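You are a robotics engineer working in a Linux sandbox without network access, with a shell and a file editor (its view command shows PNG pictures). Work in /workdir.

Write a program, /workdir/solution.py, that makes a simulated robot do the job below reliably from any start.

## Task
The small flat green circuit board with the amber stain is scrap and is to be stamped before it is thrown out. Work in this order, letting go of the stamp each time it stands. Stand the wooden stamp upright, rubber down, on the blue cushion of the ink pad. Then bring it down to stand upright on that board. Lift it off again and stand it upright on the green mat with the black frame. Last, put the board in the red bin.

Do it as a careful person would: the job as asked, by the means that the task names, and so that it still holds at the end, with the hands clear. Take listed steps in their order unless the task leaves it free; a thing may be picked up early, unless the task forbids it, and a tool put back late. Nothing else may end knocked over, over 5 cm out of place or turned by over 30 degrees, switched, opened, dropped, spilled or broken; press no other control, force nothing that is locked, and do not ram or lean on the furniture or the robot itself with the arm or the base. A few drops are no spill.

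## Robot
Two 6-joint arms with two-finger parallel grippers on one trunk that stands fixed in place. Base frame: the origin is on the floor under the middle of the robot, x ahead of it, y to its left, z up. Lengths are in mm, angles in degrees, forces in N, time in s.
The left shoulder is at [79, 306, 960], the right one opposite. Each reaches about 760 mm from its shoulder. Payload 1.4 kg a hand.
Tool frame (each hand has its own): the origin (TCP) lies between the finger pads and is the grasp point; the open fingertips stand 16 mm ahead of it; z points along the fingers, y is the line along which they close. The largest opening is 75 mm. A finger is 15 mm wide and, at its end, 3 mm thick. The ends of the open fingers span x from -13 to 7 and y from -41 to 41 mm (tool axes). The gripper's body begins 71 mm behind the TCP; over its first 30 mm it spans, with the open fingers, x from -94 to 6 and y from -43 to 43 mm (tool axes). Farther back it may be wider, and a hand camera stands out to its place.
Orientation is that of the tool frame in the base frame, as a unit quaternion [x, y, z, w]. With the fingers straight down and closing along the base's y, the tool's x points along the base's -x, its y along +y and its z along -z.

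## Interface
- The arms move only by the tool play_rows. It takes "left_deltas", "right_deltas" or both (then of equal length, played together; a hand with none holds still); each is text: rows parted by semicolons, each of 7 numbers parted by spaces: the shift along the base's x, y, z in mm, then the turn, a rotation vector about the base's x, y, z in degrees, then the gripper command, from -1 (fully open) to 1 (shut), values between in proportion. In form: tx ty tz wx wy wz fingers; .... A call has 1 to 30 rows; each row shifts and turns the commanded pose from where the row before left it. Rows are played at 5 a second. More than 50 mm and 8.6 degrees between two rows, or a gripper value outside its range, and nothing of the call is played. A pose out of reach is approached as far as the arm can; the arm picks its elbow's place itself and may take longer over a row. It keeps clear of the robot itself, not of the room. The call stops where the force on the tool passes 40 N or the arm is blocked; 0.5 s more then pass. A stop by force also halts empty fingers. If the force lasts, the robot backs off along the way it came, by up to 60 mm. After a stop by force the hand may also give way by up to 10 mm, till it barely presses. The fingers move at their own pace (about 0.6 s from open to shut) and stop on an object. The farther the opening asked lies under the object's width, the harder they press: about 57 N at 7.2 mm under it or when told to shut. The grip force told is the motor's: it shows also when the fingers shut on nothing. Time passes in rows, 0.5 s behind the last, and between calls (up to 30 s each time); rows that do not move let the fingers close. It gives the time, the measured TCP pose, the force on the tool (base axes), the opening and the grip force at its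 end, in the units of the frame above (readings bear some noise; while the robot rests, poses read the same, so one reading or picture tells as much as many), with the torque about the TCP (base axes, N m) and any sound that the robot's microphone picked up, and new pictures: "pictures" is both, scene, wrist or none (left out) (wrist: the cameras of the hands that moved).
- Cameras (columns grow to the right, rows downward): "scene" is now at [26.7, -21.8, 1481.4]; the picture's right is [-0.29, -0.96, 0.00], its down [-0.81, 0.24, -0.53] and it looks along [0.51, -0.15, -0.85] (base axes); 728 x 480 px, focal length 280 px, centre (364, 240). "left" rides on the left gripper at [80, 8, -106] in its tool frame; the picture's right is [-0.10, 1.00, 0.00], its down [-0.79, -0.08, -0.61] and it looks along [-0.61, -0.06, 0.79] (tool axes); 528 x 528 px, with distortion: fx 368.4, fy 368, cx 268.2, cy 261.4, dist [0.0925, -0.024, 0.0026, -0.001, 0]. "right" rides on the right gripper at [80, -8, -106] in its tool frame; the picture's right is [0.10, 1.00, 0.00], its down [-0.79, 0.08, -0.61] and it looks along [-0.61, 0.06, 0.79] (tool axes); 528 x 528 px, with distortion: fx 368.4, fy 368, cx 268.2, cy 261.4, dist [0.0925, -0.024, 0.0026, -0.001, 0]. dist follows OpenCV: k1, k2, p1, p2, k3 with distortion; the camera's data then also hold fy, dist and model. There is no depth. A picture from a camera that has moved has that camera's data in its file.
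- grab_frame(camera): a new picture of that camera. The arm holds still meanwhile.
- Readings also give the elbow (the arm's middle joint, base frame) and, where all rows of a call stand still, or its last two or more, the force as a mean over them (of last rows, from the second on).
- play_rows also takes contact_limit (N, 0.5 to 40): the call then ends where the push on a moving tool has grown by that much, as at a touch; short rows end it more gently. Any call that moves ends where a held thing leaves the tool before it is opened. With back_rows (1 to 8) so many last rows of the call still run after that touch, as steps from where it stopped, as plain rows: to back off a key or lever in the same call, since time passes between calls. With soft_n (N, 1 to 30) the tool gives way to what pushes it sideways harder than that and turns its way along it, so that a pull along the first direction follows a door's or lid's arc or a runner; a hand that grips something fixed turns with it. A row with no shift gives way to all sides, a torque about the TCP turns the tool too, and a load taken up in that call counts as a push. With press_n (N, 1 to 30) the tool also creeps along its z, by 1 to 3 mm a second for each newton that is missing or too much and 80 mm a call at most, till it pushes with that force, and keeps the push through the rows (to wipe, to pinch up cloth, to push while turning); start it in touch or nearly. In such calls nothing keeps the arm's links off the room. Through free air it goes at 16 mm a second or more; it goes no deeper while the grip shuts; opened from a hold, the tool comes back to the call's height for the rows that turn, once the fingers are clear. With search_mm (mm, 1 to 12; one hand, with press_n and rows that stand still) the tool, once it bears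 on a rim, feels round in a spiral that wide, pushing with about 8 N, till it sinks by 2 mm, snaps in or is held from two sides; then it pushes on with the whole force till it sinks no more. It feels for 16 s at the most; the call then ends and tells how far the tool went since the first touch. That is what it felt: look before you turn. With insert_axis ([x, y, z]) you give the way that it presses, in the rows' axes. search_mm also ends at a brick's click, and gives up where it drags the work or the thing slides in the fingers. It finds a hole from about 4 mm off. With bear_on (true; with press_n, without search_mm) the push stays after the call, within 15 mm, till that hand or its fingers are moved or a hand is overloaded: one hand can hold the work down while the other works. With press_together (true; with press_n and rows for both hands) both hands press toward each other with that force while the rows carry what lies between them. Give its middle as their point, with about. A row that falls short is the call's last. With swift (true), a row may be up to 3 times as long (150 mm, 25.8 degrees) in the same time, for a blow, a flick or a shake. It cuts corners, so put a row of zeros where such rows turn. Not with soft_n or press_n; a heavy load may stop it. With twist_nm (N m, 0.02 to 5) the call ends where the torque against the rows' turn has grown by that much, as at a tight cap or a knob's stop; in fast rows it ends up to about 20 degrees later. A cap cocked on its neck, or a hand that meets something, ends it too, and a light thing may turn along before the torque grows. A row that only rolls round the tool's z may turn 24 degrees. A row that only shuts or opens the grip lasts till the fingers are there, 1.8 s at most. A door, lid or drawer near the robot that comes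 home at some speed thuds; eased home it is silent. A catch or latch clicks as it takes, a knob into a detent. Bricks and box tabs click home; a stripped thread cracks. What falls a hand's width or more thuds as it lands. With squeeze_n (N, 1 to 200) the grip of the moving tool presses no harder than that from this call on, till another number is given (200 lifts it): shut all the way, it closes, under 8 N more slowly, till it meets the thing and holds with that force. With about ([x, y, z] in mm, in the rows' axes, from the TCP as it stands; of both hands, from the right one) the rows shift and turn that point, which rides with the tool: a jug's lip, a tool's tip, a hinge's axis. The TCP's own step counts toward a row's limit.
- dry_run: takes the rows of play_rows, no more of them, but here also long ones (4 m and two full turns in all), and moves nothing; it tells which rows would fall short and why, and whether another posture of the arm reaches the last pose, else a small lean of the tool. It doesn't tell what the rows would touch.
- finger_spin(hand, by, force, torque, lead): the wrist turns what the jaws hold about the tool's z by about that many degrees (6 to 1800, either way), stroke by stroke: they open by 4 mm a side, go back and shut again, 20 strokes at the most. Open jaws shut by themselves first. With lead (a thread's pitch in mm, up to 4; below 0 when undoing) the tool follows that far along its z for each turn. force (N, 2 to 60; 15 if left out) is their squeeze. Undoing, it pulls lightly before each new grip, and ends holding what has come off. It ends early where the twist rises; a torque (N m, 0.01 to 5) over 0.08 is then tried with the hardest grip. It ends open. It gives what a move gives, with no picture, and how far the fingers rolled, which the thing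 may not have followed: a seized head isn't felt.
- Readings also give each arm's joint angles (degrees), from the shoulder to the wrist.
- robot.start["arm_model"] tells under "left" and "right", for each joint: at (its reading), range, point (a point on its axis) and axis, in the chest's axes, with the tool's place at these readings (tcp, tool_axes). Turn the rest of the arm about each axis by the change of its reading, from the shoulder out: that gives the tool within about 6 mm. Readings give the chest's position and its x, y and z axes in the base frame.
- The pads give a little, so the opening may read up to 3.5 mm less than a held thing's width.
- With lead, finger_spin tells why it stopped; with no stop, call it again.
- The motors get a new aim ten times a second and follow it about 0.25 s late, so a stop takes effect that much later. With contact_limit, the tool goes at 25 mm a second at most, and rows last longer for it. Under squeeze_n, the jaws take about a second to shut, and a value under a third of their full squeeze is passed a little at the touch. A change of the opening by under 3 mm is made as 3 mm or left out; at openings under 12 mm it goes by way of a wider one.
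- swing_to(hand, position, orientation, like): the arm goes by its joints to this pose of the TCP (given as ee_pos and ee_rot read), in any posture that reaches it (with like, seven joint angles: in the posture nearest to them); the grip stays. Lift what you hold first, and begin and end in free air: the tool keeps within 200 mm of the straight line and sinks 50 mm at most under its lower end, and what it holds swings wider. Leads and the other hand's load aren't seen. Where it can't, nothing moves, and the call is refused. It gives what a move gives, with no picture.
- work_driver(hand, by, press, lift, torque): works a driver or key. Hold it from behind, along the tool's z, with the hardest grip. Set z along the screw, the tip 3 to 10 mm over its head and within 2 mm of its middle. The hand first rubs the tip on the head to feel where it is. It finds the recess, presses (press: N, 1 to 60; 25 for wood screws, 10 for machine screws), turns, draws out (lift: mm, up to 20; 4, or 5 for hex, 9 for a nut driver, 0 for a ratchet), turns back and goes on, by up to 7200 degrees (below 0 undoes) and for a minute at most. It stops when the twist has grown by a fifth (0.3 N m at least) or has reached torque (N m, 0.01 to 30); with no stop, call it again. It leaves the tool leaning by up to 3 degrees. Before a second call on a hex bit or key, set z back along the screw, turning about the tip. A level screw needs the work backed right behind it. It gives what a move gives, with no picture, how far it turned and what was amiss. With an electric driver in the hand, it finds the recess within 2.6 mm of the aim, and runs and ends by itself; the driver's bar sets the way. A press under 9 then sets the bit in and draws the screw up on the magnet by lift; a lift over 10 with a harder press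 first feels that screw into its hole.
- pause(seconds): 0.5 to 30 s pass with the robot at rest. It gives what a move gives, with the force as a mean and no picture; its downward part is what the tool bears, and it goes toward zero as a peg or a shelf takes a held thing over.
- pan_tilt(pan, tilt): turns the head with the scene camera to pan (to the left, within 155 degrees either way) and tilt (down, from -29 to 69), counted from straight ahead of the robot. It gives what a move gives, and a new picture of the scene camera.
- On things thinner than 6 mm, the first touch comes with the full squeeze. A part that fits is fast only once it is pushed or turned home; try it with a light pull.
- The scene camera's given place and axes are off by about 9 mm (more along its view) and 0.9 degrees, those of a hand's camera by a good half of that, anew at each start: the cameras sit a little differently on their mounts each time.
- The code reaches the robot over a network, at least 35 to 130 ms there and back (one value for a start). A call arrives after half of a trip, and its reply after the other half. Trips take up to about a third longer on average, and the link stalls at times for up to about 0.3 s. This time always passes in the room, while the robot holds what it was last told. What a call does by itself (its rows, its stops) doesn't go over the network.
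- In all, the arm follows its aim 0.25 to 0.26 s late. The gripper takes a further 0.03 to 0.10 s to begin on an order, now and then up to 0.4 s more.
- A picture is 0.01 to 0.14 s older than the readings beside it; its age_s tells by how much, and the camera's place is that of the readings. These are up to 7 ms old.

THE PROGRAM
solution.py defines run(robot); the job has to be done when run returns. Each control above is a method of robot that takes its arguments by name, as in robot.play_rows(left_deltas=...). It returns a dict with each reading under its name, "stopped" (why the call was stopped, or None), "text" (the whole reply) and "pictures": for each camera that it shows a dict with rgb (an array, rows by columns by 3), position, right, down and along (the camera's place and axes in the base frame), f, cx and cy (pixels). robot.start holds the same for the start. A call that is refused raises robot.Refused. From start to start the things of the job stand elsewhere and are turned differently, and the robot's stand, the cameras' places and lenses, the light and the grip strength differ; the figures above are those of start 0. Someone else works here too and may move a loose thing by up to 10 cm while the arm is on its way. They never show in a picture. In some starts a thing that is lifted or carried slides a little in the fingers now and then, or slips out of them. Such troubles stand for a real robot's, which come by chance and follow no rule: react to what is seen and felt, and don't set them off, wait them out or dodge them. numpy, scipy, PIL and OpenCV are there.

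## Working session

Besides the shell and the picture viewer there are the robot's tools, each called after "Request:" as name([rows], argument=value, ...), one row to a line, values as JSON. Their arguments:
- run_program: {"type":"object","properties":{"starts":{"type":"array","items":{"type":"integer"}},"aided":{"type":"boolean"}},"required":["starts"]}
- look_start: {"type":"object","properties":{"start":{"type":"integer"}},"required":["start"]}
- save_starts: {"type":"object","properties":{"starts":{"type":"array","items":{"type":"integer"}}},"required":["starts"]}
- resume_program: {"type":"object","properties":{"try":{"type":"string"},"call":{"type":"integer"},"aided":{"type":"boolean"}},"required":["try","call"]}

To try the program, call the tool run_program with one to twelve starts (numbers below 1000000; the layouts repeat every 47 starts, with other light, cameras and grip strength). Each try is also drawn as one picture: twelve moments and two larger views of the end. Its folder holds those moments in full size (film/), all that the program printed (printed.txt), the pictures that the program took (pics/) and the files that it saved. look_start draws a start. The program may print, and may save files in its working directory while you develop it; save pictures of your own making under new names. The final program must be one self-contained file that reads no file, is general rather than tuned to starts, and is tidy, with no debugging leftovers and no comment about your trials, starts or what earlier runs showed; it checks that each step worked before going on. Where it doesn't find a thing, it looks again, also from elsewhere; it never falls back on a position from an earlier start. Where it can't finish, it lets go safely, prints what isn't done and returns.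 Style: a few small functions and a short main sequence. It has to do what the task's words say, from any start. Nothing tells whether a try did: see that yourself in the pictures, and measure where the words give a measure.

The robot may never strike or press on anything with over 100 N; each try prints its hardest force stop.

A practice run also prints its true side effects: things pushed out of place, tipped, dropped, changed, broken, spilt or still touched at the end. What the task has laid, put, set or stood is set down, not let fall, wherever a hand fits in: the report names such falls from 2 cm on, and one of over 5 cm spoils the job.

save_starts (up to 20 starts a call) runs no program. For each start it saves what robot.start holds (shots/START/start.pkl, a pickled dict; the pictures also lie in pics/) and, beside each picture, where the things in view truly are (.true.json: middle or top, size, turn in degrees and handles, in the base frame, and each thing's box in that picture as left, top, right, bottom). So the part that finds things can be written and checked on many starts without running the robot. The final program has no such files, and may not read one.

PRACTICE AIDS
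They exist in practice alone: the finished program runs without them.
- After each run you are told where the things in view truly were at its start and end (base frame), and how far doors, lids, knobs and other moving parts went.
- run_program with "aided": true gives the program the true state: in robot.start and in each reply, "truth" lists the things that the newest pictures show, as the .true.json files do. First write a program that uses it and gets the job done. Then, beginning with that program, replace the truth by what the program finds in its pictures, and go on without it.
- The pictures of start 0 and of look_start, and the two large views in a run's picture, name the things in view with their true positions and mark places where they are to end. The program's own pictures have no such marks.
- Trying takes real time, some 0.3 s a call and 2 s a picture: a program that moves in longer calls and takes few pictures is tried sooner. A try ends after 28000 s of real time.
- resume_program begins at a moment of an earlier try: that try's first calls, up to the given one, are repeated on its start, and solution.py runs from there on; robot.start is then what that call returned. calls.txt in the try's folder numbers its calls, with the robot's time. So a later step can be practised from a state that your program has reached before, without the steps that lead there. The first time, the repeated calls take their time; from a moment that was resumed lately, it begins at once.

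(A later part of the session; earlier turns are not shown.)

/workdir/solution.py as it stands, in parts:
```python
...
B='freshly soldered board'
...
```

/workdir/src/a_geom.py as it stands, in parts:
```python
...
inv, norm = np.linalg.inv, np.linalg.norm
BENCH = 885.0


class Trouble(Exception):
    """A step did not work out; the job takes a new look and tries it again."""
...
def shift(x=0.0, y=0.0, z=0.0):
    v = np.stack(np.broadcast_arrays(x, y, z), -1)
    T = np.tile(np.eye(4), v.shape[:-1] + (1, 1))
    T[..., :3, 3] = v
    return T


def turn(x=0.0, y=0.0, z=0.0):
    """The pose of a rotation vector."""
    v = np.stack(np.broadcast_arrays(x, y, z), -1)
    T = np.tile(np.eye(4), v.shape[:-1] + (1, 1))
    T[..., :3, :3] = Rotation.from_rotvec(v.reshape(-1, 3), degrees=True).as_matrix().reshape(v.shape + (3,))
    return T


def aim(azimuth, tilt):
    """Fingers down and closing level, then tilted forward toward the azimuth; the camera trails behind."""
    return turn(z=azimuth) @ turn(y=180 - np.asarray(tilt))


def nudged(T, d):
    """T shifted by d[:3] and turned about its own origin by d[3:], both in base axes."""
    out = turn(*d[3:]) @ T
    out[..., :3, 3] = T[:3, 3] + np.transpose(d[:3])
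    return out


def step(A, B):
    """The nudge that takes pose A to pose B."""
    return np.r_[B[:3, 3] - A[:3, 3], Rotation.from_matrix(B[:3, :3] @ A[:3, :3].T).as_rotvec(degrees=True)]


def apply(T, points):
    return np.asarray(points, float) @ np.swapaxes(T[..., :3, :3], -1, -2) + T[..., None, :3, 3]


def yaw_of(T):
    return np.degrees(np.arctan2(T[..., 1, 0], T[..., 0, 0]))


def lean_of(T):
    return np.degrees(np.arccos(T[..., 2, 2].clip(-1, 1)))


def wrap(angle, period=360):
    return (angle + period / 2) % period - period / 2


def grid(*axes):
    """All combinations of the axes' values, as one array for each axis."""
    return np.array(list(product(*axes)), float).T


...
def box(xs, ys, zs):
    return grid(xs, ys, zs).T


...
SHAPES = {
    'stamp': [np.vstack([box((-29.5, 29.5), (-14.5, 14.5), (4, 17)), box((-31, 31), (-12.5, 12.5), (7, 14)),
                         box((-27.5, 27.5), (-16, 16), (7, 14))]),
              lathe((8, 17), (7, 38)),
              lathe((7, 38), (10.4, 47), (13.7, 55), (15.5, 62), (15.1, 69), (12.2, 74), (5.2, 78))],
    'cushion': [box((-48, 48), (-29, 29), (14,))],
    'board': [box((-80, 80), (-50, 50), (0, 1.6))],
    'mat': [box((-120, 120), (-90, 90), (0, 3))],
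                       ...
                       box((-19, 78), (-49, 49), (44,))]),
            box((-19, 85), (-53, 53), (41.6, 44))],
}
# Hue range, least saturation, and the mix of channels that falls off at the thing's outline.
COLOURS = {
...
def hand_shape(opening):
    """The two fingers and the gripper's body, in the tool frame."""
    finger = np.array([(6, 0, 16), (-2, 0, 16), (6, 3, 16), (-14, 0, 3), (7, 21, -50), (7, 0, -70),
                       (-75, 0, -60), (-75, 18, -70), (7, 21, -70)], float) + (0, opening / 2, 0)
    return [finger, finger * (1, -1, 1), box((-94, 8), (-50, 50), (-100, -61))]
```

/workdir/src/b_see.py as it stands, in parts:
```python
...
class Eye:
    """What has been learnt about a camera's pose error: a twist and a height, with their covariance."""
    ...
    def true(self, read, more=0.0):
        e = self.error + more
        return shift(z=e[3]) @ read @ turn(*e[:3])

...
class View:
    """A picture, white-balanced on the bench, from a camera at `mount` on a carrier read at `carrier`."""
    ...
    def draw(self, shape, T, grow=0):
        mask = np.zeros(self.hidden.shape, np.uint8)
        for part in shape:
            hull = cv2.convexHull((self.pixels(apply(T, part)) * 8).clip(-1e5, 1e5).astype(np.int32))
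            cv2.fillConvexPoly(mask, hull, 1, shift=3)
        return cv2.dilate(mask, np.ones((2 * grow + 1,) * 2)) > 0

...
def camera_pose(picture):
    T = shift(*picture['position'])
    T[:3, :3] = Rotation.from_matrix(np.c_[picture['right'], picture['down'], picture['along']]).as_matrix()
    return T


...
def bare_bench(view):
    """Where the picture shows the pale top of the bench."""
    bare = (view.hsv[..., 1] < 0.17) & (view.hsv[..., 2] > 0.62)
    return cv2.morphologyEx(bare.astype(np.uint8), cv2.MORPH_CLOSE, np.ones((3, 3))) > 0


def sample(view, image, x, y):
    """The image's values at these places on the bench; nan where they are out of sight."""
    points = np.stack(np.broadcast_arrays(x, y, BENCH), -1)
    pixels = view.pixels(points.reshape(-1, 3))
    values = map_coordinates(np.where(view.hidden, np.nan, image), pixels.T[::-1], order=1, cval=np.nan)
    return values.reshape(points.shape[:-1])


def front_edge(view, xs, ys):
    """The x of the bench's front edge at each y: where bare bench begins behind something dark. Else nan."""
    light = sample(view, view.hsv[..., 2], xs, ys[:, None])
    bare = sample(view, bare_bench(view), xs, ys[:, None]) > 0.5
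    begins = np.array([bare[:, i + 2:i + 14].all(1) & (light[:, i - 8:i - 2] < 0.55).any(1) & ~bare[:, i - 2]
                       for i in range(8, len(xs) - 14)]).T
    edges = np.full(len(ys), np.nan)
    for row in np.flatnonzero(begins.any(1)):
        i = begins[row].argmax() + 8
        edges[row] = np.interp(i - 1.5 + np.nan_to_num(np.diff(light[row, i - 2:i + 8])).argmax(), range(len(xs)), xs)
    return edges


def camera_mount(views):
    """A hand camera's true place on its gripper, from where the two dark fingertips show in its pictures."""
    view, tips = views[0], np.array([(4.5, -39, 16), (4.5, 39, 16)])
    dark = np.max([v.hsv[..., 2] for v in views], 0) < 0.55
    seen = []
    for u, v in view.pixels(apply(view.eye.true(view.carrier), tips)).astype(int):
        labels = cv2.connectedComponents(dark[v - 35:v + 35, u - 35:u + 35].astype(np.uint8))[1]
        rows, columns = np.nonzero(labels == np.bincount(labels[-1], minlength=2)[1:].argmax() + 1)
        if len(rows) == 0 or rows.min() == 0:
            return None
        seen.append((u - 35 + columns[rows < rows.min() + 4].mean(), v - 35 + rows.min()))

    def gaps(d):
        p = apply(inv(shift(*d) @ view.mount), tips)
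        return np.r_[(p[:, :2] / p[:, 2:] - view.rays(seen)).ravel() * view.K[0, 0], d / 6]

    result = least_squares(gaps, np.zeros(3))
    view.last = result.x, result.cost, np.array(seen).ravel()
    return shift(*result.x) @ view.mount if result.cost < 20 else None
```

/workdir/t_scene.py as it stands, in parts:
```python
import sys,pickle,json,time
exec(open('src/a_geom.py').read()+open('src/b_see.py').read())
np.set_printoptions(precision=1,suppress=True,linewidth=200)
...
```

View /workdir/v/a.png

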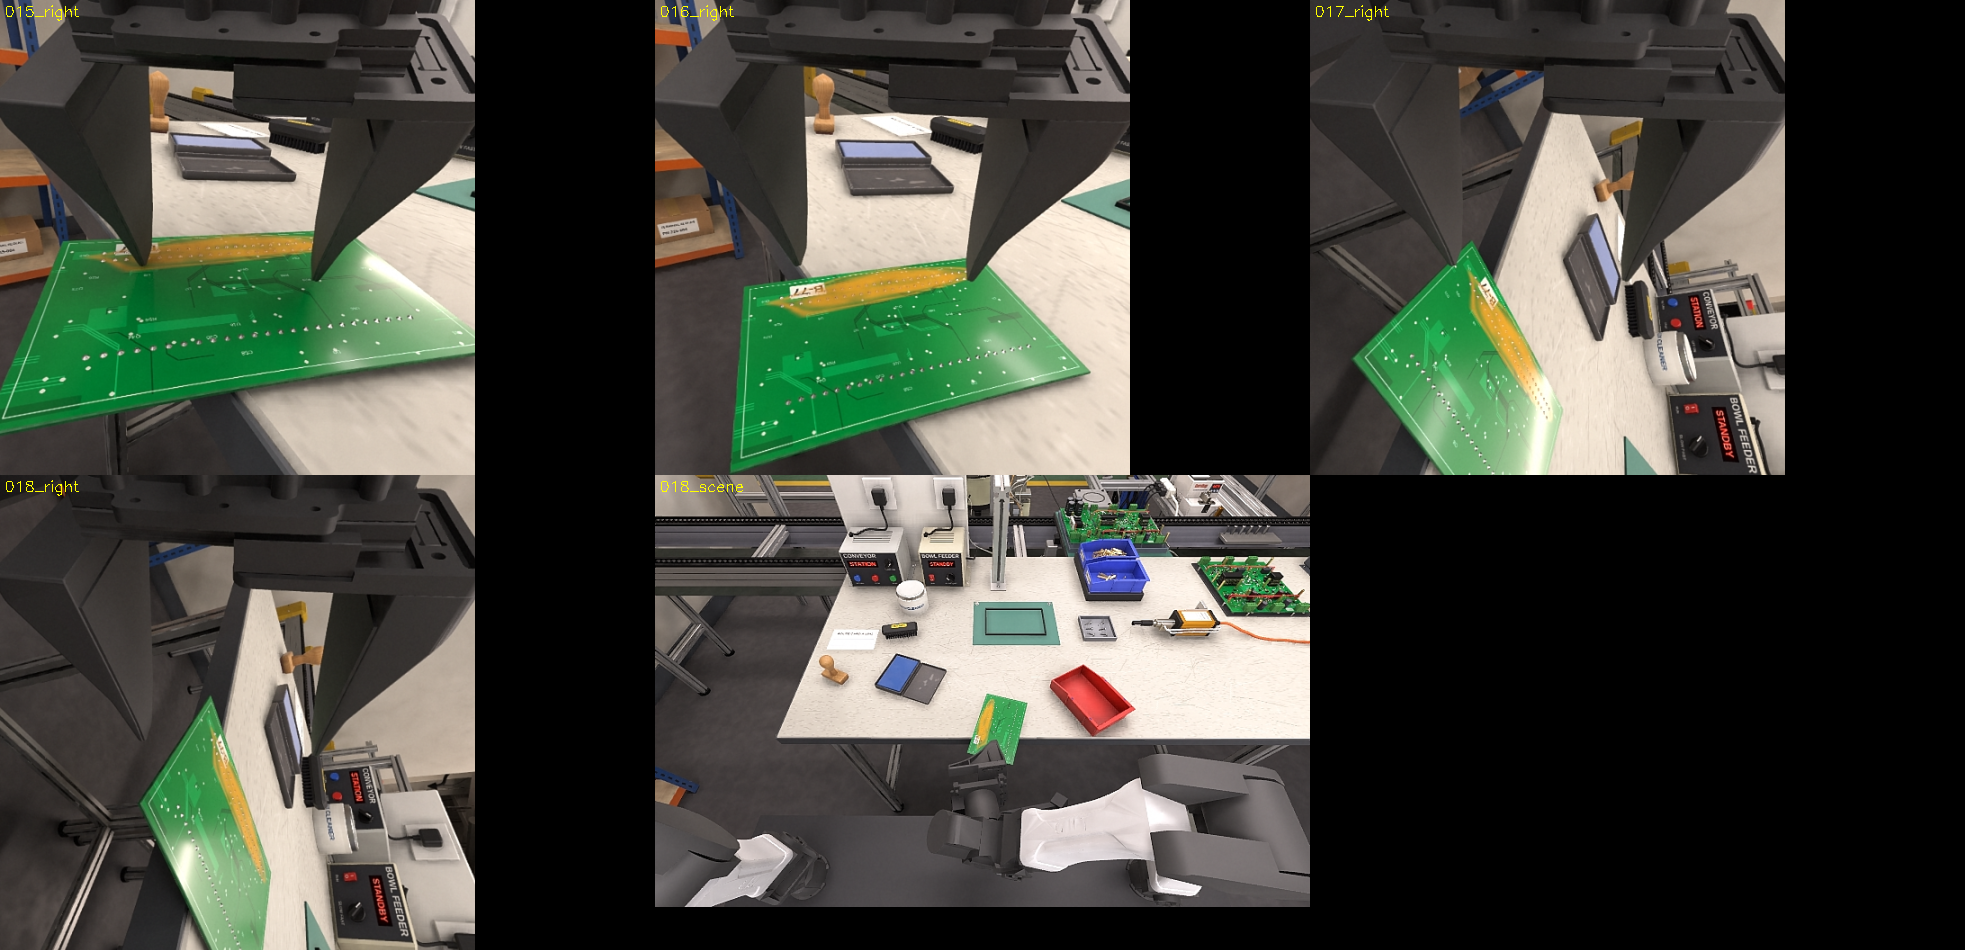

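```bash
cd /workdir; python - <<'EOF'
s=open('src/a_geom.py').read()
s=s.replace("'board': [box((-80, 80), (-50, 50), (0, 1.6))]","'board': [box((-80, 80), (-50, 50), (2.4, 4))]")
s=s.replace("BENCH = 885.0\n","BENCH = 885.0\nOPEN = 75.0\n")
s=s.replace('''def grid(*axes):''','''def distance(A, B):
    return norm(A[..., :2, 3] - B[..., :2, 3], axis=-1)


def risk(margin, scale):
    """A cost that is 1 where a margin is used up, and dies away as it grows."""
    return np.exp(np.clip(-margin / scale, -50, 50))


def grid(*axes):''')
open('src/a_geom.py','w').write(s)
s=open('src/b_see.py').read()
s=s.replace("dark = np.max([v.hsv[..., 2] for v in views], 0) < 0.55","dark = np.all([(v.hsv[..., 2] < 0.55) & (np.ptp(v.rgb, axis=2) < 0.12) for v in views], 0)")
s=s.replace("if result.cost < 20 else None","if result.cost < 6 else None")
s=s.replace("""        edges[row] = np.interp(i - 1.5 + np.nan_to_num(np.diff(light[row, i - 2:i + 8])).argmax(), range(len(xs)), xs)
    return edges
""","""        edges[row] = xs[i - 2 + np.nan_to_num(np.diff(light[row, i - 2:i + 8])).argmax()] - EDGE_TRIM
    return edges[np.isfinite(edges)]
""")
s=s.replace('''"""The x of the bench's front edge at each y: where bare bench begins behind something dark. Else nan."""''','''"""The x of the bench's front edge, at those of the ys where bare bench is seen to begin behind its dark trim."""''')
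s=s.replace("seeing\n\n","seeing\n\nEDGE_TRIM = 3.0\n\n\n",1)
open('src/b_see.py','w').write(s)
EOF
cat > src/c_arm.py <<'EOF'
# ---------------------------------------------------------------- moving

class Ground:
    """How high things stand on the bench, judged from where the head's camera sees it bare."""
    XS, YS = np.arange(0.0, 1000, 5), np.arange(-900.0, 900, 5)

    def __init__(self, view, things):
        edges = front_edge(view, np.arange(230, 520, 1.5), np.arange(-400.0, 400, 10))
        if len(edges) < 10:
            raise Trouble('the edge of the bench is not seen')
        self.edge, self.stamp = np.percentile(edges, 30), things.get('stamp')
        heights = np.where(bare_bench(view), 0.0, 45.0)
        for name, height in (('cushion', 17), ('mat', 10), ('board', 5), ('stamp', 0)):
            if name in things:
                shape = [box((-58, 58), (-112, 112), (0, 16))] if name == 'cushion' else SHAPES[name]
                heights[view.draw(shape, things[name], 4) & (heights > 0)] = height
        heights = np.nan_to_num(sample(view, heights, self.XS[:, None], self.YS), nan=45)
        heights[self.XS < self.edge + 12] = 0
        self.heights = cv2.dilate(cv2.erode(heights, np.ones((2, 2))), np.ones((6, 6)))

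    def clearance(self, poses, points):
        """How far the lowest of the points stays above whatever is under it, for each pose."""
        x, y, z = np.moveaxis(apply(poses, points), -1, 0)
        top = self.heights[(x / 5).astype(int).clip(0, len(self.XS) - 1),
                           ((y - self.YS[0]) / 5).astype(int).clip(0, len(self.YS) - 1)]
        top = BENCH + np.where(x < self.edge - 6, -60, top)
        if self.stamp is not None:
            near = np.hypot(x - self.stamp[0, 3], y - self.stamp[1, 3]) < 45
            top = np.where(near, self.stamp[2, 3] + 80, top)
        return (z - top).min(-1)


JOINT_RANGES = np.array([(-140, 140), (-88, 118), (22, 175), (-88, 88), (-88, 88), (-118, 118)])
WRIST_TO_TCP = shift(44, 0, 166.2)
FINGERS = np.vstack([box((-4, 6), (-41, 41), (16,)), box((-28, 7), (-47, 47), (-15,))])
GRIPPER = np.vstack([box((-94, -44, 8), (-52, 0, 52), (-60, -110, -170)), box((70, 98), (-20, 20), (-104, -128))])
HAND = np.vstack([FINGERS, GRIPPER])


class Arm:
    """One arm. Poses are true ones, as far as its camera has told; `read` and `command` are the motors' own."""

    def __init__(self, robot, name):
        self.robot, self.name, self.reply = robot, name, robot.start
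        self.side = 1 if name == 'left' else -1
        self.shoulder = shift(60, 300 * self.side, 960)
        self.command, self.bias = self.read(), np.zeros(6)
        self.eye, self.mount = Eye(2.5, 6), inv(self.read()) @ camera_pose(robot.start['pictures'][name])
        self.opening, self.load, self.calibrated = OPEN, np.zeros((0, 3)), False

    def read(self):
        T = shift(*self.reply[self.name + '_ee_pos'])
        T[:3, :3] = Rotation.from_quat(self.reply[self.name + '_ee_rot']).as_matrix()
        return T

    def pose(self):
        return self.eye.true(self.read())

    def width(self):
        return self.reply[self.name + '_grip_width']

    def forward(self, joints):
        q = np.moveaxis(joints, -1, 0)
        return (self.shoulder @ turn(z=q[0]) @ shift(x=20) @ turn(y=q[1]) @ shift(z=264) @ turn(y=q[2])
                @ shift(-60, 0, 245) @ turn(y=q[3]) @ shift(z=74) @ turn(x=q[4]) @ turn(z=q[5]) @ WRIST_TO_TCP)

    def joints(self, poses):
        """Joint angles for the poses; beyond reach the elbow's angle runs on out of its range."""
        wrist = inv(self.shoulder) @ poses @ inv(WRIST_TO_TCP)
        yaw = np.arctan2(wrist[..., 1, 3], wrist[..., 0, 3])
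        M = turn(z=-np.degrees(yaw)) @ wrist
        pitch = (np.arctan2(M[..., 0, 2], M[..., 2, 2]) + np.pi / 4) % (2 * np.pi) - np.pi / 4
        r, z = M[..., 0, 3] - 20 - 74 * np.sin(pitch), M[..., 2, 3] - 74 * np.cos(pitch)
        upper, fore, offset = 264, np.hypot(60, 245), np.arctan2(60, 245)
        cosine = (r * r + z * z - upper ** 2 - fore ** 2) / (2 * upper * fore)
        bend = np.arccos(cosine.clip(-1, 1)) - (cosine - 1).clip(0)
        lean = np.arctan2(r, z) - np.arctan2(fore * np.sin(bend), upper + fore * np.cos(bend))
        return np.degrees(np.stack([yaw, lean, bend + offset, pitch - lean - bend - offset,
                                    np.arcsin(-M[..., 1, 2].clip(-1, 1)), np.arctan2(M[..., 1, 0], M[..., 1, 1])], -1))

    def ease(self, poses):
        """The least room that any joint has left at these poses."""
        q = self.joints(self.eye.read(poses))
        room = np.minimum(q - JOINT_RANGES[:, 0], JOINT_RANGES[:, 1] - q)
        return (room * (1, 1, 0.5, 1, 1, 1)).min(-1)

    def play(self, commands, openings=None):
        """Plays commanded poses as rows, and one more that stands still."""
        openings = [self.opening] * len(commands) if openings is None else list(openings)
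        rows = []
        for command, self.opening in zip([*commands, commands[-1]], openings + openings[-1:]):
            rows.append(' '.join(f'{v:.3f}' for v in (*step(self.command, command), 1 - 2 * self.opening / OPEN)))
            self.command = command
        for first in range(0, len(rows), 30):
            self.reply = self.robot.play_rows(**{self.name + '_deltas': ';'.join(rows[first:first + 30])})
            if self.reply['stopped'] or 'out of reach' in self.reply['text']:
                self.command, self.bias = self.read(), np.zeros(6)
                raise Trouble(f"the {self.name} arm stopped: {self.reply['stopped'] or 'out of reach'}")

    def follow(self, route, pace):
        """Follows closely spaced commanded poses, starting and ending gently, by `pace` mm a row at the most."""
        turns = Rotation.from_matrix(route[1:, :3, :3] @ route[:-1, :3, :3].transpose(0, 2, 1)).magnitude()
        length = np.cumsum(np.maximum(norm(np.diff(route[:, :3, 3], axis=0), axis=1), 340 * turns))
        t = np.linspace(0, 1, int(1.5 * length[-1] / pace) + 2)[1:]
        self.play([*route[1 + np.searchsorted(length, length[-1] * (3 - 2 * t[:-1]) * t[:-1] ** 2)], route[-1]])

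    def line(self, command):
        return nudged(self.command, np.outer(step(self.command, command), np.linspace(0, 1, 241)))

    def move(self, goal, pace=25):
        """Goes straight to a pose nearby."""
        self.follow(self.line(nudged(self.eye.read(goal), self.bias)), pace)

    def settle(self, goal, pace=25):
        """Goes straight to a pose nearby, and makes up for the sag and friction of the joints."""
        for _ in range(4):
            self.move(goal, pace)
            miss = step(self.read(), self.eye.read(goal))
            if norm(miss[:3]) < 2 and norm(miss[3:]) < 1:
                return
            self.bias = (self.bias + 0.9 * miss).clip((-15, -15, -20, -4, -4, -4), (15, 15, 20, 4, 4, 4))

    def travel(self, goal, ground):
        """Goes to a pose by the lowest way that clears the ground: straight if it can, else joint by joint."""
        self.bias, line = np.zeros(6), self.line(self.eye.read(goal))
        t = np.linspace(0, 1, len(line))
        arch = np.minimum(1, 6 * np.minimum(t, 1 - t))
        a, b = self.joints(line[0]), self.joints(line[-1])
        routes = [shift(z=lift * arch) @ line for lift in (0, 15, 30, 50, 80)]
        routes += [self.forward(a + np.outer(t, b - a) - np.outer(arch, (0, lift, 0, 0, 0, 0)))
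                   for lift in (0, 3, 6, 10, 15, 22)]

        def merit(route):
            ease = self.ease(self.eye.true(route))
            if ease.min() < min(1, ease[0], ease[-1]) - 0.1 or abs(np.diff(self.joints(route), axis=0)).max() > 4:
                return -np.inf
            room = ground.clearance(self.eye.true(route), np.vstack([HAND, self.load]))
            return min(0, (room + 3 - np.minimum(room[0] + 100 * t, room[-1] + 100 * (1 - t)).clip(max=24)).min())

        self.follow(max(routes, key=merit), 38)

    def touch_down(self, goal, push=8):
        """Lowers the hand to about `goal`, till it is held up `push` mm above its command. Gives the height there."""
        self.move(shift(z=10) @ goal, 10)
        free = self.read()[2, 3] - self.command[2, 3]
        for height in range(2, -40, -4):
            before = self.read()[2, 3]
            self.move(shift(z=height) @ goal, 6)
            if self.read()[2, 3] - self.command[2, 3] > free + push and before - self.read()[2, 3] < 2:
                return self.pose()[2, 3] - goal[2, 3]
        raise Trouble('nothing was felt under the hand')

    def relax(self):
        """Stops pushing: the command comes back to where the hand is."""
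        self.bias = np.zeros(6)
        self.follow(self.line(self.read()), 10)

    def grip(self, opening):
        self.play([self.command] * 6, np.interp(range(6), (-1, 3), (self.width(), opening)))
        if opening:
            self.load = np.zeros((0, 3))

    def look(self):
        self.reply = self.robot.grab_frame(camera=self.name)
        self.eye.cov = self.eye.cov + np.diag([0.4, 0.4, 0.4, 1.5]) ** 2
        view = View(self.reply['pictures'][self.name], self.eye, self.read(), self.mount)
        view.hidden |= view.draw(hand_shape(self.width()), self.pose(), 7 if self.calibrated else 16)
        return view

    def parked(self):
        return shift(190, 530 * self.side, 1080) @ aim(60 * self.side, 30)


def viewpoints(arm, ground, spot):
    """Poses from which the hand's camera looks down on a spot on the bench: the easiest first, each unlike the last."""
    azimuth, tilt, away = grid(range(-120, 121, 10), range(0, 61, 5), (125, 145, 170))
    poses = shift(*spot[:2], BENCH) @ aim(azimuth, tilt) @ shift(x=15, z=-away)
    straight = np.degrees(np.arctan2(*(spot[:2] - arm.shoulder[:2, 3])[::-1]))
    cost = (risk(arm.ease(poses) - 4, 3) + risk(ground.clearance(poses, HAND) - 25, 6)
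            + tilt / 150 + abs(azimuth - straight) / 600 + abs(away - 145) / 400)
    while cost.min() < 1.2:
        best = cost.argmin()
        yield poses[best]
        cost[abs(azimuth - azimuth[best]) < 25] = np.inf


class Job:
    """The robot, and what it last saw of the bench."""

    def __init__(self, robot):
        self.robot, self.things, self.ground = robot, {}, None
        self.arms = Arm(robot, 'left'), Arm(robot, 'right')

    def park(self):
        for arm in self.arms:
            if self.ground is None:
                arm.move(shift(*arm.pose()[:2, 3], max(1000, arm.pose()[2, 3])) @ aim(0, 5))
                arm.follow(arm.forward(np.linspace(arm.joints(arm.command), arm.joints(arm.parked()), 241)), 38)
            elif norm(step(arm.pose(), arm.parked())) > 30:
                arm.travel(arm.parked(), self.ground)

    def head_view(self, pan=0, tilt=53):
        return View(self.robot.pan_tilt(pan=pan, tilt=tilt)['pictures']['scene'], Eye(0.1, 0.1))

    def survey(self, *needed):
        """Moves the arms out of the way and finds the things, turning the head where one is missing."""
        self.park()
        self.things = {}
        for count, (pan, tilt) in enumerate([(0, 53), (25, 50), (-25, 50), (0, 62), (0, 42)]):
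            view = self.head_view(pan, tilt)
            for name in SHAPES:
                if name not in self.things and (T := find(view, name)) is not None:
                    if name == 'stamp' and self.height_at(T) > BENCH + 5:
                        T = track(view, name, shift(z=self.height_at(T) - T[2, 3]) @ T, (30, 30, 1, 3, 3, 20))
                    self.things |= {} if T is None else {name: T}
            if count == 0:
                self.ground = Ground(view, self.things)
            if all(name in self.things for name in needed):
                return
        raise Trouble('not seen: ' + ', '.join(name for name in needed if name not in self.things))

    def height_at(self, T):
        """The height of the surface under a pose."""
        for name, (length, width, height) in SURFACES.items():
            if name in self.things and (abs((inv(self.things[name]) @ T)[:2, 3]) < (length + 15, width + 15)).all():
                return BENCH + height
        return BENCH

    def inspect(self, arm, name):
        """Finds a thing with a hand's camera; gives the view too."""
        for pose in viewpoints(arm, self.ground, self.things[name][:3, 3]):
            arm.travel(pose, self.ground)
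            view = arm.look()
            if (T := find(view, name, self.things[name])) is not None:
                self.things[name] = T
                return T, view
        raise Trouble(f'the {arm.name} hand does not see the {name}')

    def calibrate(self, arm):
        """Learns where the hand's camera sits and how the hand truly leans, from a few looks at a flat thing."""
        if arm.calibrated:
            return
        name = min(('cushion', 'board'), key=lambda n: distance(self.things[n], arm.shoulder) + 100 * (n != 'board')
                   if n in self.things else np.inf)
        views = []
        for pose in viewpoints(arm, self.ground, self.things[name][:3, 3]):
            arm.travel(pose, self.ground)
            views.append(arm.look())
            if len(views) >= 3 and (mount := camera_mount(views)) is not None:
                arm.mount, arm.calibrated = mount, True
                break
        for view in views:
            view.mount = arm.mount
            find(view, name, self.things[name])


EOF
python - <<'EOF'
s=open('/workdir/src/a_geom.py').read()
s=s.replace("""    'stamp': [np.vstack([box((-29.5""","""    'stamp': [np.vstack([box((-29.5""")
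# stamp last, so that the surfaces it may stand on are found first
i=s.index("    'stamp': [np.vstack([box((-29.5");j=s.index("    'cushion': [box((-48")
blk=s[i:j];s=s[:i]+s[j:]
s=s.replace("            box((-19, 85), (-53, 53), (41.6, 44))],\n","            box((-19, 85), (-53, 53), (41.6, 44))],\n"+blk)
s=s.replace("# Hue range","# Where the stamp may stand on a thing: half length, half width, height. On the mat, that is inside its frame.\nSURFACES = {'cushion': (48, 29, 14), 'board': (80, 50, 4), 'mat': (82, 52, 3)}\n# Hue range")
open('/workdir/src/a_geom.py','w').write(s)
EOF
cat > src/d_stamp.py <<'EOF'
# ---------------------------------------------------------------- the stamp

KNOB = shift(z=62)
RUBBER = box((-30, 30), (-15, 15), (0,))
BACK_OFF = shift(z=-80)


def spare(name, places):
    """How far the rubber stays inside a thing's surface, for stamp poses in that thing's frame."""
    return (SURFACES[name][:2] - abs(apply(places, RUBBER)[..., :2])).min((-1, -2))


def places_on(name):
    """Upright poses of the stamp in a thing's frame, and the risk of missing its surface with each."""
    y, yaw = grid((-24, -12, 0, 12, 24), range(0, 360, 10))
    places = shift(0, y, SURFACES[name][2]) @ turn(z=yaw)
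    room = spare(name, places)
    return places[room > 6], (risk(room, 7) + abs(y) / 200)[room > 6]


def reach_risk(arm, ground, tools):
    """The risk of reaching the stamp with these tool poses: coming in along the fingers, and lifting it."""
    ease = np.min([arm.ease(T) for T in (tools, tools @ BACK_OFF, shift(z=35) @ tools)], 0)
    room = np.min([ground.clearance(tools @ shift(z=back), GRIPPER) for back in (0, -40, -80)], 0)
    return risk(ease, 4) + risk(room, 8)


def plan_stamp(arms, ground, stamp, name, target):
    """The arm, and the grip on the knob, with which the stamp is best taken and stood on the target."""
    spin, tilt = grid(range(0, 360, 15), range(0, 71, 5))
    grips = KNOB @ aim(spin, tilt) @ shift(3, 0, 2)
    places, misses = places_on(name)
    plans = []
    for arm in arms:
        taking = reach_risk(arm, ground, stamp @ grips) + tilt / 400
        for i in np.flatnonzero(taking < 1):
            placing = reach_risk(arm, ground, target @ places @ grips[i]) + misses
            turning = abs(wrap(yaw_of(target @ places) - yaw_of(stamp))) / 2000
            plans.append((taking[i] + (placing + turning).min(), arm, grips[i]))
    cost, arm, grip = min(plans, key=lambda plan: plan[0], default=(np.inf, None, None))
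    print('plan', name, arm and arm.name, round(cost, 2), 'tilt', arm and round(180 - lean_of(grip)))
    if cost > 1.6:
        raise Trouble(f'no grip takes the stamp to the {name}')
    return arm, grip


def stamp_in_hand(arm, view, held):
    """The stamp's pose in the tool frame, as the hand's camera shows it."""
    seen = track(view, 'stamp', arm.pose() @ held, (8, 8, 8, 12, 12, 12))
    if seen is None or not 20 < arm.width() < 36:
        raise Trouble('the stamp is not in the hand')
    view.hidden |= view.draw(SHAPES['stamp'], seen, 5)
    arm.load = apply(inv(arm.pose()) @ seen, RUBBER)
    return inv(arm.pose()) @ seen


def take_stamp(job, arm, grip):
    """Closes in on the knob by sight, grips it and lifts the stamp. Gives its pose in the tool frame."""
    stamp, height = job.things['stamp'], job.height_at(job.things['stamp'])
    goal = stamp @ grip
    arm.travel(goal @ BACK_OFF, job.ground)
    for back, leeway in ((-40, 50), (0, 15), (0, 12), (0, 12)):
        seen = find(arm.look(), 'stamp', stamp, height)
        if seen is None or distance(seen, stamp) > leeway or abs(wrap(yaw_of(seen) - yaw_of(stamp))) > 20:
            arm.move(arm.pose() @ shift(z=-80 * (back == 0)))
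            raise Trouble('the stamp is not where it was')
        goal, stamp = shift(*(seen @ KNOB - stamp @ KNOB)[:3, 3]) @ goal, seen
        if norm(step(arm.pose(), goal)[:3]) < 2.5:
            break
        (arm.move if back else arm.settle)(goal @ shift(z=back))
    held = inv(arm.pose()) @ stamp
    arm.grip(0)
    job.things['stamp'], job.ground.stamp = stamp, None
    arm.move(shift(z=30) @ goal, 12)
    return stamp_in_hand(arm, arm.look(), held)


def lower_stamp(job, arm, place, held):
    """Sets the stamp down by feel, lets go and backs off. Gives the pose in which it then stands."""
    arm.settle(shift(z=25) @ place @ inv(held))
    held = stamp_in_hand(arm, arm.look(), held)
    height = arm.touch_down(place @ inv(held))
    print('touched at', round(height, 1))
    arm.relax()
    arm.grip(OPEN)
    job.ground.stamp = arm.pose() @ held
    arm.move(arm.pose() @ BACK_OFF)
    return find(arm.look(), 'stamp', job.ground.stamp, place[2, 3])


def carry_stamp(job, arm, name, held):
    """Brings the stamp near the target and finds that again. Gives the place for the stamp, and its pose in the hand."""
    places, misses = places_on(name)
    for _ in range(4):
        target = job.things[name]
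        place = places[(reach_risk(arm, job.ground, target @ places @ inv(held)) + misses).argmin()]
        arm.travel(target @ place @ inv(held) @ shift(z=-60), job.ground)
        view = arm.look()
        held = stamp_in_hand(arm, view, held)
        seen = find(view, name, target)
        if seen is None:
            raise Trouble(f'the {name} is not where it was')
        job.things[name] = seen
        if distance(seen, target) < 40 and abs(wrap(yaw_of(seen) - yaw_of(target))) < 8:
            return seen @ place, held
    raise Trouble(f'the {name} keeps moving')


def stand_stamp(job, name):
    """Takes the stamp from wherever it is and stands it on the named thing."""
    job.survey('stamp', name)
    stamp, job.ground.stamp = job.ground.stamp, None
    arm, grip = plan_stamp(job.arms, job.ground, job.things['stamp'], name, job.things[name])
    job.ground.stamp = stamp
    job.calibrate(arm)
    held = take_stamp(job, arm, grip)
    place, held = carry_stamp(job, arm, name, held)
    stands = lower_stamp(job, arm, place, held)
    if stands is None or lean_of(stands) > 10 or spare(name, inv(job.things[name]) @ stands) < -3:
        raise Trouble(f'the stamp does not stand upright on the {name}')


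EOF
cat > src/e_board.py <<'EOF'
EOF
cat > src/f_run.py <<'EOF'
def run(robot):
    job = Job(robot)
    for name in SURFACES:
        stand_stamp(job, name)
    job.park()
EOF
cat > src/z_debug.py <<'EOF'


# ======================================================================== DEBUG TAIL
import pickle, traceback, time
np.set_printoptions(precision=1, suppress=True, linewidth=220)
NM = {'mat': 'cleaning jig', 'board': 'freshly soldered board', 'cushion': 'ink pad', 'bin': 'red reject bin', 'stamp': 'rubber stamp'}
DBG = {'truth': {}, 'n': 0, 'views': []}
def _tr(name):
    t = DBG['truth'].get(NM[name] + ('_top' if name == 'cushion' else ''))
    return t
class _Spy:
    def __init__(s, r):
        s.r, s.start, s.Refused = r, r.start, r.Refused
    def __getattr__(s, k):
        def call(**kw):
            r = getattr(s.r, k)(**kw); DBG['n'] += 1; DBG['t'] = r['t']
            for t in r.get('truth') or []: DBG['truth'][t['name'] + ('_top' if 'top' in t else '')] = t
            ex = [x for x in r['text'].split('\n') if not x.startswith(('left_', 'right_', 'chest', 'head', 't:', 'truth', 'left joints', 'right joints', 'stopped in'))]
            if ex or r['stopped']: print('  #', DBG['n'], k, r['stopped'], ' | '.join(ex)[:260])
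            return r
        return call
def _wrap(fn, kind):
    def f(view, name, *a, **k):
        view.last = None
        T = fn(view, name, *a, **k); t = _tr(name)
        if view.close or T is None or kind == 'track' or name == 'stamp':
            s = '' if T is None else f"{T[:3, 3]} yaw {yaw_of(T):.0f} lean {lean_of(T):.1f}"
            if T is not None and t:
                c = apply(T, [[3.5 * (name == 'bin'), 0, 39 * (name == 'stamp')]])[0]
                s += f" err {c[:2] - t.get('top', t.get('centre'))[:2]} {wrap(yaw_of(T) - t['yaw'], 360 if name == 'bin' else 180):.0f} true z {t.get('foot_top_z', [0])[0]} tilt {t.get('tilt')}"
            print(f"  {DBG['n']} {kind} {name} {'hand' if view.close else 'head'} ov {view.last or 0:.2f} {s}", view.eye.error if view.close and name != 'stamp' else '')
        return T
    return f
find, track = _wrap(find, 'find'), _wrap(track, 'track')
_cm = camera_mount
def camera_mount(views):
    views[0].last = None; m = _cm(views); print('  mount', views[0].last); return m
_run = run
def run(robot):
    try: _run(_Spy(robot))
    except Exception: print(traceback.format_exc()[-700:])
    print('end t', DBG['t'], 'calls', DBG['n'], 'cpu', round(time.process_time()))
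EOF
cat > build.sh <<'EOF'
#!/bin/bash
cd /workdir
cat src/a_geom.py src/b_see.py src/c_arm.py src/d_stamp.py src/e_board.py src/f_run.py > solution.py
[ "$1" = final ] || cat src/z_debug.py >> solution.py
python -c "import ast;ast.parse(open('solution.py').read())"
EOF
chmod +x build.sh; ./build.sh; python --version; cat runs/007_start1/calls.txt | head -5 | cut -c1-200
```

```text
Python 3.13.15
1 2.3 s play_rows
2 4.5 s play_rows
3 5.5 s pan_tilt
4 8.1 s play_rows
5 10.1 s play_rows
```

```bash
cd /workdir; cat > t_plan.py <<'EOF'
import sys,pickle,json,time
exec(''.join(open(f'src/{f}.py').read() for f in ('a_geom','b_see','c_arm','d_stamp','e_board')))
np.set_printoptions(precision=1,suppress=True,linewidth=200)
NM={'mat':'cleaning jig','board':'freshly soldered board','cushion':'ink pad','bin':'red reject bin','stamp':'rubber stamp'}
def tpose(T,k):
    t=[t for t in T if t['name']==NM[k] and ('top' in t)==(k=='cushion')]
    if not t: return None
    t=t[0];return shift(*t.get('top',t.get('centre'))[:2],BENCH)@turn(z=t['yaw'])@shift(x=-3.5*(k=='bin'))
class R: pass
def load(i):
    r=R();r.start=s=pickle.load(open(f'shots/{i}/start.pkl','rb'));T=json.load(open(f'shots/{i}/pics/000_scene.true.json'))['things']
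    job=Job(r);v=View(s['pictures']['scene'],Eye(.1,.1))
    seen={k:P for k in NM if (P:=find(v,k)) is not None}
    job.ground=Ground(v,seen);job.things={k:tpose(T,k) for k in NM}|seen
    return job
if __name__=='__main__':
  _p=print
  for i in range(int(sys.argv[1]),47,2):
    job=load(i);job.ground.stamp=None;st=job.things['stamp'];out=[];t0=time.time()
    print=lambda *a:out.append(' '.join(map(str,a[2:])))
    for name in SURFACES:
        try: arm,grip=plan_stamp(job.arms,job.ground,st,name,job.things[name])
        except Trouble as e: break
        pl,m=places_on(name);st=job.things[name]@pl[(reach_risk(arm,job.ground,job.things[name]@pl@grip)+m).argmin()]
    _p(i,' | '.join(out),'%.1fs'%(time.time()-t0))
EOF
(python t_plan.py 0 > /tmp/p0 2>&1 & python t_plan.py 1 > /tmp/p1 2>&1; wait); cat /tmp/p0 /tmp/p1 | sort -n
```

```text
0 left 0.25 tilt 30 | right 0.12 tilt 35 | right 0.24 tilt 60 0.7s
1 left 0.25 tilt 25 | left 0.12 tilt 40 | right 0.34 tilt 60 0.7s
2 left 0.34 tilt 50 | right 0.13 tilt 35 | right 1.32 tilt 70 0.5s
3 left 0.2 tilt 25 | right 0.12 tilt 40 | right 0.25 tilt 60 0.4s
4 left 0.23 tilt 30 | right 0.13 tilt 40 | right 0.21 tilt 50 0.5s
5 left 0.21 tilt 25 | right 0.15 tilt 35 | right 0.2 tilt 55 0.6s
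6 left 0.27 tilt 35 | left 0.13 tilt 35 | right 0.29 tilt 60 0.4s
7 left 0.27 tilt 30 | left 0.1 tilt 25 | left 0.22 tilt 60 0.8s
8 left 0.21 tilt 25 | right 0.13 tilt 25 | right 0.35 tilt 60 0.4s
9 left 0.44 tilt 55 | right 0.16 tilt 50 | right 5.46 tilt 70 0.3s
10 left 0.24 tilt 25 | left 0.15 tilt 45 | right 0.33 tilt 60 0.6s
11 left 0.22 tilt 25 | left 0.12 tilt 25 | right 0.36 tilt 65 0.5s
12 left 0.2 tilt 20 | right 0.17 tilt 50 | right 0.3 tilt 60 0.6s
13 left 0.27 tilt 35 | right 0.16 tilt 35 | right 0.27 tilt 60 0.4s
14 left 0.27 tilt 30 | left 0.08 tilt 25 | right 0.28 tilt 60 0.8s
15 left 0.23 tilt 25 | left 0.18 tilt 45 | right 0.36 tilt 60 0.4s
16 left 0.27 tilt 35 | left 0.16 tilt 35 | right 0.24 tilt 60 0.7s
17 left 0.24 tilt 25 | right 0.1 tilt 30 | right 0.17 tilt 55 0.8s
18 left 0.2 tilt 20 | left 0.09 tilt 25 | right 0.21 tilt 60 0.9s
19 left 0.2 tilt 25 | right 0.15 tilt 35 | right 0.22 tilt 55 0.6s
20 left 0.24 tilt 30 | left 0.12 tilt 40 | right 0.45 tilt 60 0.6s
21 left 0.26 tilt 25 | right 0.14 tilt 35 | right 0.26 tilt 60 1.0s
22 left 0.22 tilt 25 | left 0.18 tilt 50 | right 0.32 tilt 60 0.5s
23 left 0.23 tilt 25 | left 0.14 tilt 30 | right 0.24 tilt 60 0.5s
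24 left 0.24 tilt 25 | right 0.13 tilt 35 | right 0.37 tilt 60 0.9s
25 left 0.27 tilt 30 | left 0.12 tilt 30 | right 0.38 tilt 60 0.4s
26 left 0.25 tilt 25 | right 0.19 tilt 50 | right 0.32 tilt 60 0.7s
27 left 0.25 tilt 30 | left 0.16 tilt 50 | right 0.31 tilt 60 0.5s
28 left 0.27 tilt 45 | right 0.17 tilt 55 | right 0.23 tilt 55 0.6s
29 left 0.24 tilt 35 | left 0.15 tilt 40 | right 0.25 tilt 55 0.4s
30 left 0.26 tilt 30 | left 0.12 tilt 40 | right 0.87 tilt 65 0.6s
31 left 0.28 tilt 40 | right 0.14 tilt 35 | right 0.21 tilt 55 0.4s
32 left 0.2 tilt 20 | left 0.08 tilt 25 | right 0.64 tilt 65 0.8s
33 left 0.28 tilt 35 | left 0.11 tilt 35 | right 0.62 tilt 65 0.4s
34 left 0.3 tilt 45 | right 0.12 tilt 40 | right 0.46 tilt 65 0.6s
35 right 0.28 tilt 40 | right 0.13 tilt 35 | right 0.66 tilt 65 0.5s
36 left 0.22 tilt 25 | right 0.16 tilt 40 | right 0.25 tilt 60 0.7s
37 left 0.24 tilt 25 | left 0.14 tilt 40 | right 0.24 tilt 60 1.0s
38 left 0.22 tilt 25 | left 0.15 tilt 35 | right 0.32 tilt 60 0.8s
39 left 0.22 tilt 25 | right 0.14 tilt 45 | right 0.28 tilt 60 0.8s
40 left 0.23 tilt 25 | left 0.08 tilt 20 | left 0.22 tilt 55 0.8s
41 left 0.23 tilt 25 | right 0.12 tilt 35 | right 0.31 tilt 60 0.8s
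42 left 0.23 tilt 25 | left 0.09 tilt 25 | right 0.34 tilt 65 0.7s
43 left 0.25 tilt 25 | right 0.11 tilt 30 | right 0.27 tilt 60 0.8s
44 left 0.21 tilt 25 | left 0.13 tilt 25 | left 0.38 tilt 65 0.7s
45 left 0.27 tilt 35 | left 0.14 tilt 35 | left 11.65 tilt 70 0.6s
46 left 0.26 tilt 40 | right 0.2 tilt 55 | right 1.24 tilt 65 0.4s
```

Request:
run_program(starts=[0], aided=true)

```text
start 0: the program ran to its end; ended at 21 s after 7 calls; force stops 0; side effects: none; picture: runs/010_start0/film.png
truly, at the start (base frame, mm): rubber stamp middle [509.0, 148.0, 924.0], turned -29.0 degrees; ink pad top [441.0, 44.0, 899.0], turned -103.0 degrees; freshly soldered board middle [457.0, -162.0, 887.0], turned 110.0 degrees; cleaning jig middle [690.0, -200.0, 889.0], turned -90.0 degrees; red reject bin middle [434.0, -469.0, 907.0], turned 87.0 degrees; route card middle [620.0, 250.0, 886.0], turned -90.0 degrees; grey screw dish middle [660.0, -430.0, 892.0], turned -90.0 degrees; ink pad middle [476.0, 36.0, 893.0], turned -103.0 degrees; hexagon socket middle [655.0, -531.0, 916.0], turned to 0.0 degrees (shut 0.0, open 360.0); driver spindle middle [655.0, -555.0, 916.0], slid to -0.0 (shut 0.0, open 8.0); antistatic brush middle [597.0, 30.0, 902.0], turned -80.0 degrees
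truly, at the end (base frame, mm): rubber stamp middle [509.0, 148.0, 924.0], turned -29.0 degrees; ink pad top [441.0, 44.0, 899.0], turned -103.0 degrees; freshly soldered board middle [457.0, -162.0, 887.0], turned 110.0 degrees; cleaning jig middle [690.0, -200.0, 889.0], turned -90.0 degrees; red reject bin top [434.0, -470.0, 888.0], turned 87.0 degrees; ink pad middle [476.0, 36.0, 893.0], turned -103.0 degrees; antistatic brush middle [597.0, 30.0, 902.0], turned -80.0 degrees; route card middle [620.0, 250.0, 886.0], turned -90.0 degrees; red reject bin middle [434.0, -469.0, 907.0], turned 87.0 degrees; flux cleaner pot middle [717.0, 10.0, 918.0], turned -90.0 degrees
truly, parts that move: hexagon socket turns from 0 (shut) to 360 (open) degrees: 0 at the start, 0 to 0 on the way, 0 at the end; driver spindle slides from 0 (shut) to 8 (open) mm: -0 at the start, -0 to -0 on the way, -0 at the end
  5 find stamp head ov 0.77 [529.5 154.  877.8] yaw 155 lean 4.8 err [18.  4.] 4 true z 885.0 tilt 0 
plan cushion left 0.26 tilt 30
py", line 791, in run
    try: _run(_Spy(robot))
         ~~~~^^^^^^^^^^^^^
  File "solution.py", line 750, in run
    stand_stamp(job, name)
    ~~~~~~~~~~~^^^^^^^^^^^
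  File "solution.py", line 739, in stand_stamp
    job.calibrate(arm)
    ~~~~~~~~~~~~~^^^^^
  File "solution.py", line 616, in calibrate
    views.append(arm.look())
                 ~~~~~~~~^^
  File "solution.py", line 532, in look
    self.reply = self.robot.grab_frame(camera=self.name)
                 ~~~~~~~~~~~~~~~~~~~~~^^^^^^^^^^^^^^^^^^
  File "solution.py", line 767, in call
    r = getattr(s.r, k)(**kw); DBG['n'] += 1; DBG['t'] = r['t']
                                                         ~^^^^^
KeyError: 't'

end t 20.7 calls 7 cpu 3
```

```bash
cd /workdir; python - <<'EOF'
s=open('src/c_arm.py').read()
s=s.replace("""        self.reply = self.robot.grab_frame(camera=self.name)
""","""        picture = self.robot.grab_frame(camera=self.name)['pictures'][self.name]
""").replace("View(self.reply['pictures'][self.name], self.eye","View(picture, self.eye")
open('src/c_arm.py','w').write(s)
s=open('src/z_debug.py').read()
s=s.replace("DBG['t'] = r['t']","DBG['t'] = r.get('t', DBG.get('t'))").replace("if ex or r['stopped']:","if k != 'grab_frame' and (ex or r['stopped']):")
open('src/z_debug.py','w').write(s)
EOF
./build.sh; wc -l src/*
```

```text
  126 src/a_geom.py
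  242 src/b_see.py
  256 src/c_arm.py
  122 src/d_stamp.py
    0 src/e_board.py
    5 src/f_run.py
   42 src/z_debug.py
  793 total
```

Request:
run_program(starts=[0], aided=true)

```text
start 0: the program ran to its end; ended at 62 s after 37 calls; force stops 0; side effects: none; picture: runs/011_start0/film.png
truly, at the start (base frame, mm): rubber stamp middle [509.0, 148.0, 924.0], turned -29.0 degrees; ink pad top [441.0, 44.0, 899.0], turned -103.0 degrees; freshly soldered board middle [457.0, -162.0, 887.0], turned 110.0 degrees; cleaning jig middle [690.0, -200.0, 889.0], turned -90.0 degrees; red reject bin middle [434.0, -469.0, 907.0], turned 87.0 degrees; route card middle [620.0, 250.0, 886.0], turned -90.0 degrees; grey screw dish middle [660.0, -430.0, 892.0], turned -90.0 degrees; ink pad middle [476.0, 36.0, 893.0], turned -103.0 degrees; hexagon socket middle [655.0, -531.0, 916.0], turned to 0.0 degrees (shut 0.0, open 360.0); driver spindle middle [655.0, -555.0, 916.0], slid to -0.0 (shut 0.0, open 8.0); antistatic brush middle [597.0, 30.0, 902.0], turned -80.0 degrees
truly, at the end (base frame, mm): rubber stamp middle [438.0, 42.0, 938.0], turned -103.0 degrees; ink pad top [441.0, 44.0, 899.0], turned -103.0 degrees; freshly soldered board middle [457.0, -162.0, 887.0], turned 110.0 degrees; cleaning jig middle [690.0, -200.0, 889.0], turned -90.0 degrees; red reject bin top [434.0, -470.0, 888.0], turned 87.0 degrees; ink pad middle [476.0, 36.0, 893.0], turned -103.0 degrees; antistatic brush middle [597.0, 30.0, 902.0], turned -80.0 degrees; red reject bin middle [434.0, -469.0, 907.0], turned 87.0 degrees; flux cleaner pot middle [717.0, 10.0, 918.0], turned -90.0 degrees; conveyor main switch middle [841.0, 170.0, 975.0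], turned to 45.0 degrees (shut -45.0, open 45.0)
truly, parts that move: hexagon socket turns from 0 (shut) to 360 (open) degrees: 0 at the start, 0 to 0 on the way, 0 at the end; driver spindle slides from 0 (shut) to 8 (open) mm: -0 at the start, -0 to -0 on the way, -0 at the end; conveyor main switch turns from -45 (shut) to 45 (open) degrees: 45 at the start, 45 to 45 on the way, 45 at the end; green send button slides from 0 (shut) to 4 (open) mm: -0 at the start, -0 to -0 on the way, -0 at the end; feed rate dial turns from -45 (shut) to 45 (open) degrees: -45 at the start, -45 to -45 on the way, -45 at the end; bowl feeder switch turns from -12 (shut) to 12 (open) degrees: -12 at the start, -12 to -12 on the way, -12 at the end; red stop button slides from 0 (shut) to 4 (open) mm: -0 at the start, -0 to -0 on the way, -0 at the end; blue return button slides from 0 (shut) to 4 (open) mm: -0 at the start, -0 to -0 on the way, -0 at the end
  5 find stamp head ov 0.77 [529.5 154.  877.8] yaw 155 lean 4.8 err [18.  4.] 4 true z 885.0 tilt 0 
plan cushion left 0.26 tilt 30
  mount (array([-7.1, -1.8,  6.1]), np.float64(2.5040135161427908), array([162.4, 224. , 377.8, 203. ]))
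  11 find cushion hand ov 0.98 [431.9  44.6 885.2] yaw 75 lean 0.1 err [-9.1  0.6] -2 true z 0 tilt None [ 1.1  2.6 -0.4 -3.9]
  11 find cushion hand ov 0.97 [435.4  49.3 885.3] yaw 76 lean 0.1 err [-5.6  5.3] -1 true z 0 tilt None [ 1.8  1.7 -0.8 -6. ]
  11 find cushion hand ov 0.97 [432.5  37.8 884.6] yaw 74 lean 0.2 err [-8.5 -6.2] -3 true z 0 tilt None [ 2.1  2.4  1.6 -4.2]
  13 find stamp hand ov 0.84 [510.8 146.9 877.5] yaw 147 lean 0.2 err [ 1.7 -1. ] -4 true z 885.0 tilt 0 
  15 find stamp hand ov 0.82 [511.8 148.1 877.3] yaw 146 lean 0.2 err [2.6 0.2] -5 true z 885.0 tilt 0 
  18 find stamp hand ov 0.81 [512.2 150.2 878.7] yaw 145 lean 0.3 err [3.  2.1] -6 true z 885.0 tilt 0 
  21 track stamp hand ov 0.79 [509.7 151.1 900.4] yaw 146 lean 1.1 err [2.9 2.3] -4 true z 905.0 tilt 1 
  23 track stamp hand ov 0.76 [427.6  73.9 942.4] yaw 78 lean 1.4 err [ 3.3 -2.8] -5 true z 947.0 tilt 2 
  23 find cushion hand ov 0.98 [434.   46.1 885.2] yaw 75 lean 0.1 err [-7.   2.1] -2 true z 0 tilt None [ 2.3  1.8 -0.4 -5.9]
  26 track stamp hand ov 0.76 [432.2  45.9 924.2] yaw 75 lean 0.5 err [ 2.4 -3.4] -3 true z 930.0 tilt 2 
touched at -6.7
  37 find stamp hand ov 0.69  
Traceback (most recent call last):
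  File "solution.py", line 791, in run
    try: _run(_Spy(robot))
         ~~~~^^^^^^^^^^^^^
  File "solution.py", line 750, in run
    stand_stamp(job, name)
    ~~~~~~~~~~~^^^^^^^^^^^
  File "solution.py", line 744, in stand_stamp
    raise Trouble(f'the stamp does not stand upright on the {name}')
<run_path>.Trouble: the stamp does not stand upright on the cushion

end t 61.9 calls 37 cpu 7
```

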